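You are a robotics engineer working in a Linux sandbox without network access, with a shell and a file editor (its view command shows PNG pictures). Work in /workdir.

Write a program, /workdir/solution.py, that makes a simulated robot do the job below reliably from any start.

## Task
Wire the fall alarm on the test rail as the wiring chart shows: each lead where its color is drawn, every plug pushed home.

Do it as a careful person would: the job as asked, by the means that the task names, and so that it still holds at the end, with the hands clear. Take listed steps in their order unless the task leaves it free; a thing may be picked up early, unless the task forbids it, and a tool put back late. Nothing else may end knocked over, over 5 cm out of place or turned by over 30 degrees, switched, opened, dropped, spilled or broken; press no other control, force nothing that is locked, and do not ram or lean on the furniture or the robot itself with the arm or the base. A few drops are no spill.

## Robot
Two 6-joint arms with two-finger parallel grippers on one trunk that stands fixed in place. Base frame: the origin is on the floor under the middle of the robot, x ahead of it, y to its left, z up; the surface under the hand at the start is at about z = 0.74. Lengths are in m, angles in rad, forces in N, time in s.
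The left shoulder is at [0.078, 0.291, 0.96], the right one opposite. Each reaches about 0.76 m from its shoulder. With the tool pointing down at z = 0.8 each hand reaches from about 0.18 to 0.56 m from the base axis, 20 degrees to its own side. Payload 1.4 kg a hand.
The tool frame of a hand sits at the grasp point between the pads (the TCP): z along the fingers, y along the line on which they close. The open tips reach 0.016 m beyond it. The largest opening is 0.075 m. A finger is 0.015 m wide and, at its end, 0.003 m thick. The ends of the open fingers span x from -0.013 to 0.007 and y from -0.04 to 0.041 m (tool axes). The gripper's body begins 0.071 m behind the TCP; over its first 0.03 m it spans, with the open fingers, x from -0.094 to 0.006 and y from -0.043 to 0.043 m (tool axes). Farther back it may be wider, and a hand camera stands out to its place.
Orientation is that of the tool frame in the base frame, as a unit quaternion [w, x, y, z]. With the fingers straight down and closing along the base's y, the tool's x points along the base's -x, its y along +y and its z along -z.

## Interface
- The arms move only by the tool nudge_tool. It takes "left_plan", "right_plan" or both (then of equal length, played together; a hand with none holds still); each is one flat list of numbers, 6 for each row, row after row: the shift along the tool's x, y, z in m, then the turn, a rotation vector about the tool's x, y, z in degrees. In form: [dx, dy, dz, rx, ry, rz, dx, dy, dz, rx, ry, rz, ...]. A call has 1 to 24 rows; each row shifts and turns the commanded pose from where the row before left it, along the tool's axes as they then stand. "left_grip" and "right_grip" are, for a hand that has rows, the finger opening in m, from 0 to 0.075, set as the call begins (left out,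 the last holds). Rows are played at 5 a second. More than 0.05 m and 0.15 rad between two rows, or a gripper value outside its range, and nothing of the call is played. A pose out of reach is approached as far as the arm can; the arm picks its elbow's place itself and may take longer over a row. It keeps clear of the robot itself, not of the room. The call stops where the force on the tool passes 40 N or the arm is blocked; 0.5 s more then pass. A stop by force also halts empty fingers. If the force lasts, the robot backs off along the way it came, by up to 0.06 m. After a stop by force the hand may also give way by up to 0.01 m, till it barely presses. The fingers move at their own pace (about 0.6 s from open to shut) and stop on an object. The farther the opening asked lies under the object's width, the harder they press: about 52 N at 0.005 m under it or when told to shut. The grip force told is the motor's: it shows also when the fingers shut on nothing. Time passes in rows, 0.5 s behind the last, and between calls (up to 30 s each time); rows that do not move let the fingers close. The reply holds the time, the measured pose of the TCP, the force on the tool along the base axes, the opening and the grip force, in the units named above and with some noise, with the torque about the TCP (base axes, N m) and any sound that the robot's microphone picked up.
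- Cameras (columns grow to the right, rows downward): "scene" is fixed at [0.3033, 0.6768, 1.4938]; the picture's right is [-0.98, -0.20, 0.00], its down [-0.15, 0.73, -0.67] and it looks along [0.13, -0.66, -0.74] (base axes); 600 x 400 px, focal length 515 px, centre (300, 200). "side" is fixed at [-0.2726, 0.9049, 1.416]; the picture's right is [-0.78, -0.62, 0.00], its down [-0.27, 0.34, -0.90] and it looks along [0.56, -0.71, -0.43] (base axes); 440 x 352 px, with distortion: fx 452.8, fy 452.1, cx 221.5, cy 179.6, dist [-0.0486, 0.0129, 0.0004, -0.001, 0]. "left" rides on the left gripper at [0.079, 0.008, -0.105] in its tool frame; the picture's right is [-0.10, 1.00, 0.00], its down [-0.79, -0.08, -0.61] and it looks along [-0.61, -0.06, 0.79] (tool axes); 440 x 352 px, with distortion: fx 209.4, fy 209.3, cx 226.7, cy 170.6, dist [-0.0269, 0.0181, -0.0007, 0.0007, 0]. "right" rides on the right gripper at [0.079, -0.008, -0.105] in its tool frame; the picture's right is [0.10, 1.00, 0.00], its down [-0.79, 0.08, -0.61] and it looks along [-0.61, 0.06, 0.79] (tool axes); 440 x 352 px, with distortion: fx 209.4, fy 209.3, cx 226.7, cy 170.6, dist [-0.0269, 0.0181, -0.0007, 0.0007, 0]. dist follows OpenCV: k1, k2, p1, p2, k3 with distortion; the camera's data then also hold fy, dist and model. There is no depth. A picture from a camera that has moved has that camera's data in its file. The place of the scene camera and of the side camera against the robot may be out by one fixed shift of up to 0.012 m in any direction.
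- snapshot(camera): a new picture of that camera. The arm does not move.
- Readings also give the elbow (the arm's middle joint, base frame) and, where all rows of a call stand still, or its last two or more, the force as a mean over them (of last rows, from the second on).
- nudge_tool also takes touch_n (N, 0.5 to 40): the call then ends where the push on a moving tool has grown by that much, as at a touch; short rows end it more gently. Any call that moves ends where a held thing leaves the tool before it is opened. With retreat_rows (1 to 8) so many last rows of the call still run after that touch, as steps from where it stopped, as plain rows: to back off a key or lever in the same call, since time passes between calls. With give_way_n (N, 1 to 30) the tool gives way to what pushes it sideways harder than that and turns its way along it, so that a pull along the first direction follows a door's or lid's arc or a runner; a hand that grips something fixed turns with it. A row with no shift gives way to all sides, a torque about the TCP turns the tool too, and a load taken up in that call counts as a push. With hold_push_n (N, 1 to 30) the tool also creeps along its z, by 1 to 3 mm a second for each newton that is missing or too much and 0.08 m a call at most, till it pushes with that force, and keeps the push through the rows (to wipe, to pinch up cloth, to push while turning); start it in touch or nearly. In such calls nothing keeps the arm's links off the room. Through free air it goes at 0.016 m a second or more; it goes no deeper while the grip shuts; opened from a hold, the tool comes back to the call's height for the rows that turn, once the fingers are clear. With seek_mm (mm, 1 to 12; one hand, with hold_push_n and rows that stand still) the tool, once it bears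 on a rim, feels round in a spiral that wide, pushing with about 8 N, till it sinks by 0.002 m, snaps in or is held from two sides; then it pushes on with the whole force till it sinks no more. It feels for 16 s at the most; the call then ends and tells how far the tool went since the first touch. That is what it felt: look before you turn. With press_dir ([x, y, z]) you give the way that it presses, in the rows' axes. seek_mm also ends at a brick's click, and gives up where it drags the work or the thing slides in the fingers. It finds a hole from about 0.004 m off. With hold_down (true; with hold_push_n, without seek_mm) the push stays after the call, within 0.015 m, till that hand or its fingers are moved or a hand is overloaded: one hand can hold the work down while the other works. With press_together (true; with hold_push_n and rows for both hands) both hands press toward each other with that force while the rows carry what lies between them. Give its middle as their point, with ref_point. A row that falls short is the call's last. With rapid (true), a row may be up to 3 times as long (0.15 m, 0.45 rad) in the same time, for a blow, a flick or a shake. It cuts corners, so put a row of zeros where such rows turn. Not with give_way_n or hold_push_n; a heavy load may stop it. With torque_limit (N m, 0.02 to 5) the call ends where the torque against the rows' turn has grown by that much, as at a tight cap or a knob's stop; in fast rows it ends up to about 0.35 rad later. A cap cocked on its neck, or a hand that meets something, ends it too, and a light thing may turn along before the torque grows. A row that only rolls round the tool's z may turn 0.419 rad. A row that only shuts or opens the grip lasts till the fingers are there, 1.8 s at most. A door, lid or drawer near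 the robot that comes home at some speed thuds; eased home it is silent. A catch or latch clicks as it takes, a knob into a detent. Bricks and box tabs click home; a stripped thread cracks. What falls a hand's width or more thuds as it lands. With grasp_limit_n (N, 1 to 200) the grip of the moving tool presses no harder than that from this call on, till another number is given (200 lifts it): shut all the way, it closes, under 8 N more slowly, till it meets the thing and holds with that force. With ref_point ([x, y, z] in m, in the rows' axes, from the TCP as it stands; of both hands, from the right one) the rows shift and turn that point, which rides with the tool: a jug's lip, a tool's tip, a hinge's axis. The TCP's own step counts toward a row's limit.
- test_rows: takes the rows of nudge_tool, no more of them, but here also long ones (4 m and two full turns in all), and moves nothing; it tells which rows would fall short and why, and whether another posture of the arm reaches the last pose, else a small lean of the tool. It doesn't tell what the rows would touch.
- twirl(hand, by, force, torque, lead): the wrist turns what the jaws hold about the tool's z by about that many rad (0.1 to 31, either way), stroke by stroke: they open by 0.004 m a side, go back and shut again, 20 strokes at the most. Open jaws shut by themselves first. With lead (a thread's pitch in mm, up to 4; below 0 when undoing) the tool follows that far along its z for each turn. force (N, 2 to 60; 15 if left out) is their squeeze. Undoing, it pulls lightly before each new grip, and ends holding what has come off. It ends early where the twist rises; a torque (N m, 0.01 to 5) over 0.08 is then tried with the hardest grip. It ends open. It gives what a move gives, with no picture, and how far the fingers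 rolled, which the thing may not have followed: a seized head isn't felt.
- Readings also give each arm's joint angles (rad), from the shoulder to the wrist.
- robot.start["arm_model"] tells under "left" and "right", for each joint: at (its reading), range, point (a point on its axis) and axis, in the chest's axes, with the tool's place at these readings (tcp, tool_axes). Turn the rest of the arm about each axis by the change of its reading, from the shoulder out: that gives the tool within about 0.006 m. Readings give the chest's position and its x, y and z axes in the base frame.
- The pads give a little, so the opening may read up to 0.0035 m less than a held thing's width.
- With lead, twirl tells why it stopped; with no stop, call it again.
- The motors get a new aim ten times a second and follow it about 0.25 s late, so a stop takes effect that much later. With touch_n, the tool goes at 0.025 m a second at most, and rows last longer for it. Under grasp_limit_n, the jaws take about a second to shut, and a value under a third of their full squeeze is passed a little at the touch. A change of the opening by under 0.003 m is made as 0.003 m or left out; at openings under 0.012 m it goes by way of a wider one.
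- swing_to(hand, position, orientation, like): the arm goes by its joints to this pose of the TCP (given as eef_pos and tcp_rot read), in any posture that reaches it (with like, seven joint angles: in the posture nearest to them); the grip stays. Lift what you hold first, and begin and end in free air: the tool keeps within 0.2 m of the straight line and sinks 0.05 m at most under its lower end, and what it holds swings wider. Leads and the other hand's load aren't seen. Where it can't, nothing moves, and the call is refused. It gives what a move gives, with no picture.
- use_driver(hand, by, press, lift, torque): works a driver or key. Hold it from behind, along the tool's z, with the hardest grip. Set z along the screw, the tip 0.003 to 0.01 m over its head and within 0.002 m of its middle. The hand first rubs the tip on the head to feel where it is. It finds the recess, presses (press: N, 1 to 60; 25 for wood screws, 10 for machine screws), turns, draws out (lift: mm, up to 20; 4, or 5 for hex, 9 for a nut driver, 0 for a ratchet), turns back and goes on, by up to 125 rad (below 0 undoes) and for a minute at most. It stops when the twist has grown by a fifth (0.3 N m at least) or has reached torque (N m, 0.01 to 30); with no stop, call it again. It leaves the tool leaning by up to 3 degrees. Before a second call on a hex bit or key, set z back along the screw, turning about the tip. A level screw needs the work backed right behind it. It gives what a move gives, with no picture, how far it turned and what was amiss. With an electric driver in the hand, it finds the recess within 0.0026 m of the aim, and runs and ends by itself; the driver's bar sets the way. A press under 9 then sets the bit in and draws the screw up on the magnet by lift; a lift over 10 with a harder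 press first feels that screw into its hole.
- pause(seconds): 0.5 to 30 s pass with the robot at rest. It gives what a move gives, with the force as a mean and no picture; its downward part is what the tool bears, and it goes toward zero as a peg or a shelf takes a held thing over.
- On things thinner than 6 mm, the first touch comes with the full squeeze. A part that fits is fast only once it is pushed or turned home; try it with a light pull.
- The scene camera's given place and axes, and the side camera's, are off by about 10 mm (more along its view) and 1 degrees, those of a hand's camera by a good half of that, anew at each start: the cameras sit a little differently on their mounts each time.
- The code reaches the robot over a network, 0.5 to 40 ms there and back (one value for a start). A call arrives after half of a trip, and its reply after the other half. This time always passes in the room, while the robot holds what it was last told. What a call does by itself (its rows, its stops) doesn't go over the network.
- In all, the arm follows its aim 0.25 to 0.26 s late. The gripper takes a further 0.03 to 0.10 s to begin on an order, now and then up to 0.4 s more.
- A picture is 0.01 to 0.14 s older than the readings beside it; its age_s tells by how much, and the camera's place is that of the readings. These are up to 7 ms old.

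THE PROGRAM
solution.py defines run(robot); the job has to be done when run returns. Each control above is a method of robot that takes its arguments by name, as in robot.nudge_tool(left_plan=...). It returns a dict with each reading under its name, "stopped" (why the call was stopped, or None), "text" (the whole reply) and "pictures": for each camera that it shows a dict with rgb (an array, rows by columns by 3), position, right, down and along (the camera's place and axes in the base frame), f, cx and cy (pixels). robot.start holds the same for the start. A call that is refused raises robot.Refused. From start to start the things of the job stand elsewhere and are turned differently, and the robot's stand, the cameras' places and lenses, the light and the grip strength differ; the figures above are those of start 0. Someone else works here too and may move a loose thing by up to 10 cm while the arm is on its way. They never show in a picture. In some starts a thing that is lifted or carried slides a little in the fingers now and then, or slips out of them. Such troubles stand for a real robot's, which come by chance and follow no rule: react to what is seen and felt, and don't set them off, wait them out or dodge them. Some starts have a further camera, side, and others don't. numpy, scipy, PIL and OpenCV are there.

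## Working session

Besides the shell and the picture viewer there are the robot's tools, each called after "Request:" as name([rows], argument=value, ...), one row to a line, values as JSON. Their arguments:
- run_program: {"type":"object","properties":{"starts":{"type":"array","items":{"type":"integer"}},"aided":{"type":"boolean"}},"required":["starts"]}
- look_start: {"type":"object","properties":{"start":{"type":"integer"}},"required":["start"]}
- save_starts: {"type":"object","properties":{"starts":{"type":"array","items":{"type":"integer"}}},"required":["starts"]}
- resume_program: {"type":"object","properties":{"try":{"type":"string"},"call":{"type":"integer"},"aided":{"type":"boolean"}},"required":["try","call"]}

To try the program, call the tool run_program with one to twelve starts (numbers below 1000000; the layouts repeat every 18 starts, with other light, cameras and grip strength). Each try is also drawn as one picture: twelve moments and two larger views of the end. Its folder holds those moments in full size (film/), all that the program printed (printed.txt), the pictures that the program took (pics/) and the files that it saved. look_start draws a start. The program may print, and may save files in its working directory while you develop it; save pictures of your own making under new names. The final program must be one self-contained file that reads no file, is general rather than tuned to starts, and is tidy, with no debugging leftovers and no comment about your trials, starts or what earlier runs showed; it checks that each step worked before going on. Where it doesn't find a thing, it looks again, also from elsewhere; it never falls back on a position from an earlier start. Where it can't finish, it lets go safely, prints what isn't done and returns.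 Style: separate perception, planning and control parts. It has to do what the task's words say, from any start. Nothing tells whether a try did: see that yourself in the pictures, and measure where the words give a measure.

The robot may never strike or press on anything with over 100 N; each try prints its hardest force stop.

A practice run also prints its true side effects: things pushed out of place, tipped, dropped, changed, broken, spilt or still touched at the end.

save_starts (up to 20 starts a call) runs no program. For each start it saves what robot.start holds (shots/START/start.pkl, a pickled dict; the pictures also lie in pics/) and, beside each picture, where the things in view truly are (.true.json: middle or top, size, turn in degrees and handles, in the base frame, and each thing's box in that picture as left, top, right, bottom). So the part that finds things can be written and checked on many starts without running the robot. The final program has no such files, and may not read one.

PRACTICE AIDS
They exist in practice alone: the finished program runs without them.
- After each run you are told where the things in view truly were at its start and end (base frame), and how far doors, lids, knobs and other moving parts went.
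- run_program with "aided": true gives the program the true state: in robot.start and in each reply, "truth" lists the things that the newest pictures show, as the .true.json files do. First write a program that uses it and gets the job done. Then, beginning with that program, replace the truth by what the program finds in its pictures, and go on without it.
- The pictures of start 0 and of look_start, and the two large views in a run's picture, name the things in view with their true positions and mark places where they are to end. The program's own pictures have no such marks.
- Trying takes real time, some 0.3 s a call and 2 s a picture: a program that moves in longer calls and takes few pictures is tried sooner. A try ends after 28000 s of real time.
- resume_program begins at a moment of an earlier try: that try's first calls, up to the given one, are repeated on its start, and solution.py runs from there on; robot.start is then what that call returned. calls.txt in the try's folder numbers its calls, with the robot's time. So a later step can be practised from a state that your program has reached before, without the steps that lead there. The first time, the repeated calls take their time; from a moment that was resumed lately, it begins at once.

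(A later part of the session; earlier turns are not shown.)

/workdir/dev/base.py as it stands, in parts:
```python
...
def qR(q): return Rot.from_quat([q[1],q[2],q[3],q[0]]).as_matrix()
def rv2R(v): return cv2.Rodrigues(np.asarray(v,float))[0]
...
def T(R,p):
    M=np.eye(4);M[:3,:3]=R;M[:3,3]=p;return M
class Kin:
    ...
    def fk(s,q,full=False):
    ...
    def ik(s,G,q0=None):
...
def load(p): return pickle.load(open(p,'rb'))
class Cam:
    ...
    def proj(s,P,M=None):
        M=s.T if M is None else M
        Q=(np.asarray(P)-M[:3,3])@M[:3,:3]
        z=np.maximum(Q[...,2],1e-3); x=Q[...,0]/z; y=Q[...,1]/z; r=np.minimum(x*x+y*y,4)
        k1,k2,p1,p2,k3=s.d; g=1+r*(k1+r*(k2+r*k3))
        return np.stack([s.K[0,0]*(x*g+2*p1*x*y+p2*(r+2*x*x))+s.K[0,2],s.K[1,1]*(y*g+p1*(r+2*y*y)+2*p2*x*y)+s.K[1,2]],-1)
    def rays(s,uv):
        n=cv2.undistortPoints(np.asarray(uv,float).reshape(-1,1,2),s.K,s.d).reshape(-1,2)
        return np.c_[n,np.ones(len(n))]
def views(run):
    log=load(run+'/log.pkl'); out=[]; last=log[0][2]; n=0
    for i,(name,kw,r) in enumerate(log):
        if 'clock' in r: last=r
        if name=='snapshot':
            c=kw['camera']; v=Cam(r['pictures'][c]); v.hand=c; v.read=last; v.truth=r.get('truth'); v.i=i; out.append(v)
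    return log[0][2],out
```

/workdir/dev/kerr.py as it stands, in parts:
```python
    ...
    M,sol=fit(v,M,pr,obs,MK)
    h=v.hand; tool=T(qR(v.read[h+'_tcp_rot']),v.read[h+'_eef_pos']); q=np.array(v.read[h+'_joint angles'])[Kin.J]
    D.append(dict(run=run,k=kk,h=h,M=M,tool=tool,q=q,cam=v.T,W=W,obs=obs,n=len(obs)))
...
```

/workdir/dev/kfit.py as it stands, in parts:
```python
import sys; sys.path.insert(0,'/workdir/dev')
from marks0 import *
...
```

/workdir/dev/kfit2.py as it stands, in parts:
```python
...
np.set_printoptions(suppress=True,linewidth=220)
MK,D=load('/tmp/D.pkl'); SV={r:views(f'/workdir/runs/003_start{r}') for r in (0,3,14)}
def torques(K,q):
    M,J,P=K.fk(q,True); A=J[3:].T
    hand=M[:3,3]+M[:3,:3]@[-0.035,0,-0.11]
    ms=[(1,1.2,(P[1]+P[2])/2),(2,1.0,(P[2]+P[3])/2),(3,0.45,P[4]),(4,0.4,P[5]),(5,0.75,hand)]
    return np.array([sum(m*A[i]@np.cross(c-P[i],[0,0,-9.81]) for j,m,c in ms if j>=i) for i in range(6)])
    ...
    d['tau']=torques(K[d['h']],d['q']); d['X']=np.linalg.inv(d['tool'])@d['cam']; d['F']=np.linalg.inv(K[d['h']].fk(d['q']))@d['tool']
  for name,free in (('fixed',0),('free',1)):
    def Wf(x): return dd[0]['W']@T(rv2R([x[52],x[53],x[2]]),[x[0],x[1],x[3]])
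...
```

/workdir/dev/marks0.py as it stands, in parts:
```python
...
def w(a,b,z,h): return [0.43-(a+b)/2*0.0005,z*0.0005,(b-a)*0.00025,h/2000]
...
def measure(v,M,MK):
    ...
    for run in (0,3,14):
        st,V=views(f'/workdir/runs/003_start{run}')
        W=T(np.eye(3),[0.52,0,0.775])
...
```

```bash
cd /workdir; cat >> dev/base.py <<'EOF'
def hull_sd(uv,pix):
    h=cv2.convexHull(uv.astype(np.float32),returnPoints=False)[:,0]; a=uv[h]; e=np.roll(a,-1,0)-a
    n=np.c_[e[:,1],-e[:,0]]/np.maximum(np.hypot(*e.T),1e-9)[:,None]
    return (pix@n.T-(a*n).sum(1)).max(1)
def gn(f,x,sg,its=8,c=2.0,x0=None,eps=None):
    x0=np.zeros(len(x)) if x0 is None else x0; eps=np.minimum(sg*1e-2,1e-5) if eps is None else eps
    for it in range(its):
        e=f(x); J=np.array([(f(x+np.eye(len(x))[i]*eps[i])-e)/eps[i] for i in range(len(x))]).T; w=1/(1+(e/c)**2)
        H=J.T@(J*w[:,None])+np.diag(1/sg**2); x=x-np.linalg.solve(H,J.T@(w*e)+(x-x0)/sg**2)
    return x,f(x),np.sqrt(np.diag(np.linalg.inv(H)))
EOF
cat > dev/fingerfit.py <<'EOF'
import sys; sys.path.insert(0,'/workdir/dev')
from base import *
np.set_printoptions(suppress=True,linewidth=220,precision=2)
# edge points of the dark silhouette, sub-pixel
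def edges(g):
    g=cv2.resize(g.astype(np.float32),None,fx=4,fy=4,interpolation=cv2.INTER_CUBIC)
    lo=cv2.erode(g,np.ones((17,17)));hi=cv2.dilate(g,np.ones((17,17)))
    m=np.where(hi-lo>50,g<(hi+lo)/2,g<110).astype(np.uint8); m=cv2.morphologyEx(m,cv2.MORPH_OPEN,np.ones((7,7),np.uint8))
    n,l=cv2.connectedComponents(m); m=(l==l[-8,880]).astype(np.uint8)
    gx=np.argwhere(m[:,1:]!=m[:,:-1])[:,::-1]+[0.5,0]; gy=np.argwhere(m[1:]!=m[:-1])[:,::-1]+[0,0.5]
    p=np.r_[gx,gy]; p=p[(hi[p[:,1].astype(int),p[:,0].astype(int)]>140)]
    return (p+0.5)/4-0.5
data=[]
for run in (0,3,14):
  st,V=views(f'/workdir/runs/003_start{run}')
  for h,k0,sg in (('left',1,1),('right',35,-1)):
    vs=V[k0:k0+5]; v=vs[0]; X=np.linalg.inv(T(qR(v.read[h+'_tcp_rot']),v.read[h+'_eef_pos']))@v.T
    G=[u.rgb[...,1] for u in vs[:4]]+[np.percentile([u.rgb[...,1] for u in V[k0+5:k0+30:3]],70,axis=0)]
    E=[]
    for u,g in zip(vs,G):
        p=edges(g); d=v.rays(p)@X[:3,:3].T; th=np.degrees(np.arctan2(-d[:,0],d[:,2])); p=p[(th<54)&(th>25)]; E.append((u.read[h+'_grip_width'],p[::6]))
    data.append((v,X,E))
def parts(s,w):
    z=np.r_[0.016,s[0:3],-0.056]; xn=np.interp(z,[-0.056,0.016],[s[4],s[3]]); xf=s[5:10]; t=s[10:15]; out=[]
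    for sg in (1,-1):
        S=[np.array([[xn[i],sg*w/2,z[i]],[xf[i],sg*w/2,z[i]],[xn[i],sg*(w/2+t[i]),z[i]],[xf[i],sg*(w/2+min(t[i],0.004)),z[i]]]) for i in range(5)]
        out+=[np.r_[S[i],S[i+1]] for i in range(4)]
    return out
s0=np.array([0.0,-0.02,-0.042, 0.004,0.008, -0.005,-0.016,-0.032,-0.06,-0.09, 0.002,0.006,0.014,0.023,0.026]); 
def res(s,m,d):
    v,X,E=d; M=X@T(rv2R(m[:3]),[0,0,0]); M[:3,3]+=m[3:]
    return np.concatenate([np.min([hull_sd(v.proj(P,M),p) for P in parts(s,w)],0) for w,p in E])
ms=np.zeros((6,6)); sm=np.r_[[0.01]*3,[0.004]*3]; s=s0.copy()
for i,d in enumerate(data):
    for c in (10,3): ms[i]=gn(lambda m:res(s,m,d),ms[i],sm,6,c)[0]
x=np.r_[s,ms.ravel()]
for c in (3,1,0.5):
    x,e,sd=gn(lambda x:np.concatenate([res(x[:15],x[15+6*i:21+6*i],d) for i,d in enumerate(data)]),x,np.r_[np.full(15,0.005),np.tile(sm,6)],6,c,np.r_[s0,np.zeros(36)])
print(np.median(abs(e)),np.percentile(abs(e),90)); s=x[:15]; print('z',s[:3]*1000,'xn',s[3:5]*1000,'xf',s[5:10]*1000,'t',s[10:]*1000); print(x[15:].reshape(6,6)*[57.3,57.3,57.3,1000,1000,1000])
print('in cam axes'); print(np.array([d[1][:3,:3].T@x[18+6*i:21+6*i]*1000 for i,d in enumerate(data)]))
pickle.dump(x,open('/tmp/finger.pkl','wb'))
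EOF
time python3 dev/fingerfit.py
```

```text
0.2830067426837388 22.78071794363989
z [ -8.25 -13.79 -43.31] xn [6.2  6.82] xf [ -6.04 -24.27 -26.37 -50.9  -90.  ] t [ 2.74  6.91  8.52 20.8  25.3 ]
[[-0.2   0.11  0.34  3.18 -6.91 -3.01]
 [-0.34  0.22  0.1   5.64 -0.92 -5.58]
 [ 0.34  0.38 -0.47 -3.02  2.4   0.06]
 [ 0.34  0.3  -0.12 -0.79  1.67  4.81]
 [ 0.03  0.74 -0.27 -1.77 -6.34  7.17]
 [-0.11  0.11  0.04 -4.44  3.36  5.38]]
in cam axes
[[-7.2  -0.12 -3.89]
 [-0.37 -1.1  -7.91]
 [ 2.68  2.15  1.74]
 [ 1.59 -2.19  4.38]
 [-6.15 -2.51  7.11]
 [ 2.91  0.45  7.16]]
real	0m19.121s
user	0m20.954s
sys	0m0.252s
```

```bash
cd /workdir
cat > /tmp/a.py <<'EOF'
import sys; sys.path.insert(0,'/workdir/dev')
from base import *
from kfit2 import torques
np.set_printoptions(suppress=True,linewidth=220,precision=2)
for run in (0,3,14):
  log=load(f'/workdir/runs/003_start{run}/log.pkl'); st=log[0][2]
  for h in ('left','right'):
    K=Kin(st,h); C=T(qR(st[h+'_tcp_rot']),st[h+'_eef_pos']); q=np.array(st[h+'_joint angles'])[Kin.J]; rows=[]
    for name,kw,r in log[1:]:
        if h+'_plan' not in kw: continue
        for row in np.reshape(kw[h+'_plan'],(-1,6)):
            Cp=C; C=C@T(rv2R(np.radians(row[3:])),row[:3])
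            if np.any(row): last=Cp
        qm=np.array(r[h+'_joint angles'])[Kin.J]; qc,e=K.ik(C,qm); ql,_=K.ik(last,qm)
        rows.append(np.r_[np.degrees(qm-qc),np.degrees(qm-q),np.degrees(qc-ql),torques(K,qm)]); q=qm
    R=np.array(rows)
    if run==3 and h=='left': print(R[:22,:12])
    out=''
    for j in range(6):
        m=(abs(R[:,6+j])>1.5)&(np.sign(R[:,12+j])==np.sign(R[:,6+j])); A=np.c_[np.ones(m.sum()),np.sign(R[m,6+j]),R[m,18+j]-R[m,18+j].mean()]
        c=np.linalg.lstsq(A,R[m,j],rcond=None)[0]; out+=' | %5.2f %5.2f %5.2f s%.2f'%(*c,(A@c-R[m,j]).std())
    print(run,h[0],out)
EOF
python3 /tmp/a.py
```

```text
0 l  |  0.07 -0.17  0.00 s0.13 |  0.15 -1.01 -0.00 s0.21 |  0.02 -0.77  0.03 s0.18 |  0.13 -0.78 -0.01 s0.20 | -0.04 -0.64  0.63 s0.10 |  0.06 -0.53  5.87 s0.11
0 r  | -0.02 -0.15  0.00 s0.13 |  0.09 -1.00  0.00 s0.18 |  0.11 -0.79 -0.06 s0.18 |  0.14 -0.67  0.46 s0.18 | -0.07 -0.76  0.67 s0.12 |  0.00 -0.62  3.61 s0.16
[[ -0.25  -0.74   0.76   0.68  -0.92  -0.76  51.68  -8.82  12.09 -11.8    2.12  50.31]
 [  0.25  -0.58  -0.54   0.29   0.71   0.65 -32.09   2.52  20.4  -15.13  -2.01 -30.88]
 [  0.14  -0.47  -0.54   0.29   0.59   0.36  -0.11   0.11   0.     0.    -0.11  -0.29]
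 [  0.14  -0.36  -0.54   0.29   0.42   0.13   0.     0.11   0.     0.    -0.17  -0.23]
 [  0.25  -0.36  -0.54   0.23   0.53   0.13   0.11   0.     0.    -0.06   0.11   0.  ]
 [  0.25  -0.36  -0.54   0.29   0.53   0.13   0.     0.     0.     0.06   0.     0.  ]
 [  0.04   0.98  -0.97   0.86   0.49  -0.7   -0.4   -8.14   2.01 -16.96  -4.81   0.  ]
 [ -0.15  -0.49   0.21   0.48  -0.96  -0.66  22.46  -1.49   1.2   -0.4    8.08  20.63]
 [ -0.    -0.7    1.14  -0.73  -0.98  -0.55  19.82   8.59  -7.39   1.09   7.79  18.39]
 [  0.05  -0.62   0.74  -0.58  -0.77  -0.51  14.09  14.21 -16.62   5.79   5.04  13.69]
 [ -0.14  -0.64  -0.5    0.56  -0.77   0.42   0.29  15.01   3.21 -22.12   3.5    0.11]
 [ -0.05   1.2   -0.62   0.46   0.61   0.28  -9.4   -8.31  15.53  -8.59  -2.41  -9.34]
 [  0.03   0.94  -0.4    0.49   0.56   0.38 -12.38  -8.14  11.17  -5.9   -5.61 -11.4 ]
 [  0.14   1.04  -0.3    0.32   0.58   0.44 -15.18  -4.47   5.9   -3.27  -7.39 -13.46]
 [ -0.15   0.35   0.11   0.21   0.53   0.31 -16.84  -0.69   0.4   -0.11  -8.31 -14.5 ]
 [ -0.38  -0.55   0.76   0.68   0.02  -0.54   0.8   11.57  -6.3   -5.1    0.     0.06]
 [ -0.01  -0.66   0.98   0.18  -0.78  -0.88  14.84  -0.11   0.23  -0.52   6.42  12.2 ]
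 [ -0.06  -0.95   1.02  -0.89  -0.85  -0.83  13.58   3.15  -5.44   2.41   6.59  12.03]
 [ -0.1   -1.24   1.09  -0.86  -0.93  -1.    11.52   6.07 -10.49   6.59   5.21  10.37]
 [  0.19  -1.31   1.03  -0.82  -0.82  -0.69   9.51   8.82 -15.58   9.34   3.95   9.11]
 [ -0.2    1.34  -0.7   -0.62   0.53  -0.82   2.46  -9.4   13.01   6.3   -4.18   4.98]
 [ -0.04   1.01  -0.7    0.57   0.38   0.3  -13.81 -11.92  16.96  -7.05  -4.01 -12.61]]
3 l  |  0.04 -0.14  0.00 s0.15 |  0.09 -0.90 -0.05 s0.20 |  0.16 -0.76 -0.00 s0.18 | -0.06 -0.62 -0.08 s0.18 | -0.08 -0.73  0.67 s0.13 | -0.11 -0.64  2.97 s0.16
3 r  |  0.08 -0.20  0.00 s0.13 |  0.05 -1.02  0.01 s0.26 |  0.31 -0.73  0.10 s0.15 | -0.19 -0.66 -0.03 s0.17 |  0.09 -0.71 -0.13 s0.13 | -0.01 -0.60 -6.95 s0.12
14 l  |  0.01 -0.21  0.00 s0.17 | -0.03 -0.96  0.02 s0.18 |  0.26 -0.77 -0.15 s0.20 | -0.18 -0.80 -0.47 s0.23 | -0.08 -0.61  0.30 s0.14 | -0.07 -0.67  1.97 s0.18
14 r  |  0.12 -0.16  0.00 s0.18 |  0.02 -1.01  0.02 s0.27 |  0.22 -0.81  0.01 s0.29 | -0.02 -0.66  0.05 s0.29 |  0.10 -0.63  0.36 s0.15 |  0.02 -0.53  8.32 s0.20
```

```bash
cd /workdir
cat > /tmp/a.py <<'EOF'
import sys; sys.path.insert(0,'/workdir/dev')
from base import *
np.set_printoptions(suppress=True,linewidth=220,precision=2)
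for run in (0,3,14):
  log=load(f'/workdir/runs/003_start{run}/log.pkl'); st=log[0][2]
  for h in ('left','right'):
    K=Kin(st,h); C=T(qR(st[h+'_tcp_rot']),st[h+'_eef_pos']); A=[];B=[]
    for name,kw,r in log[1:]:
        if h+'_plan' not in kw: continue
        for row in np.reshape(kw[h+'_plan'],(-1,6)): C=C@T(rv2R(np.radians(row[3:])),row[:3])
        qm=np.array(r[h+'_joint angles'])[Kin.J]; qc,e=K.ik(C,qm); J=K.fk(qm,True)[1]
        A.append(qc-qm); B.append(J.T@np.r_[r[h+'_mean force'],r[h+'_moment']])
    A=np.array(A);B=np.array(B)
    print(run,h,np.array([np.polyfit(A[:,j],B[:,j],1)[0] for j in range(6)]),np.array([np.corrcoef(A[:,j],B[:,j])[0,1] for j in range(6)]))
EOF
python3 /tmp/a.py
```

```text
0 left [-18.06   3.53 -37.96  14.55  -0.17  -5.18] [-0.52  0.32 -0.92  0.56 -0.03 -0.76]
0 right [ -8.03   4.51 -37.52  15.33  -0.1   -4.38] [-0.26  0.37 -0.88  0.5  -0.02 -0.74]
3 left [-13.75   6.66 -39.81  19.96  -0.13  -4.13] [-0.46  0.51 -0.92  0.56 -0.03 -0.7 ]
3 right [-17.12   3.53 -38.91  17.95   1.03  -4.06] [-0.67  0.31 -0.91  0.56  0.23 -0.7 ]
14 left [-11.93   3.32 -35.33  15.69   0.6   -3.64] [-0.49  0.29 -0.9   0.6   0.11 -0.69]
14 right [ -5.39   2.16 -35.03  18.35   0.21  -4.01] [-0.26  0.2  -0.91  0.62  0.04 -0.63]
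```

```bash
cd /workdir; cat > dev/ba2.py <<'EOF'
import sys; sys.path.insert(0,'/workdir/dev')
from marks0 import *
from kfit2 import torques
np.set_printoptions(suppress=True,linewidth=220)
MK,D=load('/tmp/D.pkl'); SV={r:views(f'/workdir/runs/003_start{r}') for r in (0,3,14)}
MK=MK*1.0222; MK[:10,0]=np.array([365,270,156,110,64,-64,-110,-156,-280,-405])/1000; MK[:10,1]=0; MK[:10,2:]=0.0035
for d in D: d['M'][:3,3]*=1.0222
def vv(d): return SV[d['run']][1][d['k']]
def res(d,M,mk,dep=0):
    ids=np.array(list(d['obs'])); U=np.array([d['obs'][i][0] for i in ids]); s=np.where(ids[:,None]<10,[0.08,0.08],[0.5,0.12])
    return ((vv(d).proj(np.c_[(ids<10)*dep,mk[ids,:2]],M)-U)/s).ravel()
def step(M,x): return M@T(rv2R(x[:3]),x[3:])
for rnd in range(4):
    # Schur step over the word places and the socket depth
    n=2*(len(MK)-10)+1; H=np.eye(n)*1e2; g=np.zeros(n); dep=0 if rnd==0 else dep
    for d in D:
        d['M']=step(d['M'],gn(lambda x:res(d,step(d['M'],x),MK,dep),np.zeros(6),np.ones(6),5)[0])
        def f(y): mk=MK.copy(); mk[10:,:2]+=y[6:-1].reshape(-1,2); return res(d,step(d['M'],y[:6]),mk,dep+y[-1])
        e=f(np.zeros(n+6)); J=np.array([(f(np.eye(n+6)[i]*1e-6)-e)/1e-6 for i in range(n+6)]).T; w=1/(1+(e/2)**2); A=J.T@(J*w[:,None]); b=J.T@(w*e)
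        S=A[6:,:6]@np.linalg.inv(A[:6,:6]); H+=A[6:,6:]-S@A[:6,6:]; g+=b[6:]-S@b[:6]; d['e']=e
    y=-np.linalg.solve(H,g); MK[10:,:2]+=y[:-1].reshape(-1,2); dep+=y[-1]
    print(np.median(abs(np.concatenate([d['e'] for d in D]))),'dep',dep,np.abs(y).max())
    if rnd<2:
        for d in D: d['obs']=measure(vv(d),d['M'],MK)
print(np.round(MK[10:]*1000,1).tolist())
pickle.dump((MK,D),open('/tmp/D2.pkl','wb'))
EOF
python3 dev/ba2.py; sed -i "s#/tmp/D.pkl#/tmp/D2.pkl#; s#for name,free in (('fixed',0),('free',1)):#for name,free in (('free',1),):#" dev/kfit2.py; python3 dev/kfit2.py
```

```text
0.3489962283468392 dep -0.0004326869326839585 0.0006320975722477532
0.3167178505483861 dep -0.000515826063053122 0.00023666777301505908
0.3114236562232975 dep -0.0005318454135704119 0.00011807158798025256
0.3087364204931286 dep -0.0005355892707720925 4.3078653294082104e-05
[[366.0, 41.3, 10.2, 3.8], [365.1, 30.1, 20.7, 3.8], [365.8, 16.3, 11.2, 4.1], [269.3, 41.3, 17.6, 3.8], [270.3, 30.0, 20.7, 3.8], [270.8, 16.3, 11.2, 4.1], [156.5, 67.6, 21.0, 6.6], [86.3, 68.2, 41.1, 6.6], [109.6, 43.6, 48.0, 9.2], [157.1, 16.1, 11.2, 4.1], [108.8, 16.2, 18.4, 4.1], [65.4, 15.5, 14.8, 4.1], [-85.8, 68.1, 44.2, 6.9], [-154.8, 68.4, 20.7, 6.9], [-110.7, 44.0, 33.5, 10.0], [-63.6, 15.9, 12.0, 4.1], [-111.2, 16.1, 16.6, 4.1], [-156.7, 16.3, 19.2, 4.1], [-279.9, 41.3, 17.1, 4.1], [-279.7, 30.0, 17.1, 4.1], [-278.4, 15.9, 19.7, 4.1], [-404.2, 41.4, 26.1, 4.1], [-404.2, 30.1, 16.1, 4.1], [-404.3, 16.2, 13.0, 4.1]]
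0 free med 0.61 rms 1.58 mean [ 0.02 -0.21 -0.01  0.04 -0.12 -0.82] std [0.15 0.3  0.12 0.79 0.59 0.99] rail [0.532  0.0213 0.7711] roll,pitch [-0.18  1.01] scale,aspect,depth [ 0.0005 -0.0002 -0.0006]
    off [-0.1  -0.64  1.14 -0.78 -1.06  1.39] cam [-0.11  0.3  -0.15] [-6.7 -0.8 -2.2] c [ 0.    0.06 -0.08  0.61  1.06  0.81] b [ 0.   -0.07  0.13 -0.03 -0.03 -0.  ]
    off [ 0.28 -0.13  0.86 -0.27  1.04 -2.35] cam [-0.03  0.37 -0.45] [-0.1  0.4 -8.7] c [ 0.    0.05 -0.07  0.51 -0.02  0.5 ] b [ 0.   -0.01  0.1  -0.03  0.06 -0.42]
3 free med 0.68 rms 1.57 mean [ 0.02 -0.19 -0.03  1.41 -0.48 -1.42] std [0.15 0.26 0.13 0.67 1.1  0.94] rail [ 0.5373 -0.0336  0.7731] roll,pitch [-0.01  0.47] scale,aspect,depth [ 0.0054 -0.0003 -0.0006]
    off [ 1.22 -0.46 -0.1  -1.39 -0.11 -3.13] cam [ 0.47 -0.02  0.11] [4.3 0.1 3.7] c [ 0.    0.06 -0.05  0.56  0.57  0.65] b [ 0.   -0.05 -0.01 -0.1   0.08 -0.01]
    off [-0.07 -0.21  0.12  0.79  2.88  1.96] cam [ 0.28  0.19 -0.16] [ 2.8 -5.1  5.8] c [ 0.    0.05 -0.09  0.68  0.13  0.84] b [ 0.   -0.02  0.01  0.09  0.07 -0.35]
14 free med 0.67 rms 1.63 mean [-0.02  0.25 -0.03  0.29 -0.23  0.84] std [0.18 0.32 0.11 0.99 0.73 0.9 ] rail [0.4838 0.0311 0.7778] roll,pitch [0.01 1.09] scale,aspect,depth [ 0.0002 -0.0022 -0.0005]
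    off [-0.75 -1.01  0.23  0.88  0.17  2.76] cam [0.04 0.35 0.2 ] [-3.5 -3.8  8.1] c [ 0.    0.11 -0.05  0.61  1.    0.59] b [ 0.   -0.11  0.03  0.1  -0.01  0.04]
    off [ 0.31 -0.85  0.36 -1.2  -1.63 -0.23] cam [ 0.16 -0.12  0.05] [3.3 2.6 6.4] c [ 0.    0.11 -0.04  0.28  0.77  0.68] b [ 0.   -0.09  0.04 -0.13  0.03  0.23]
```

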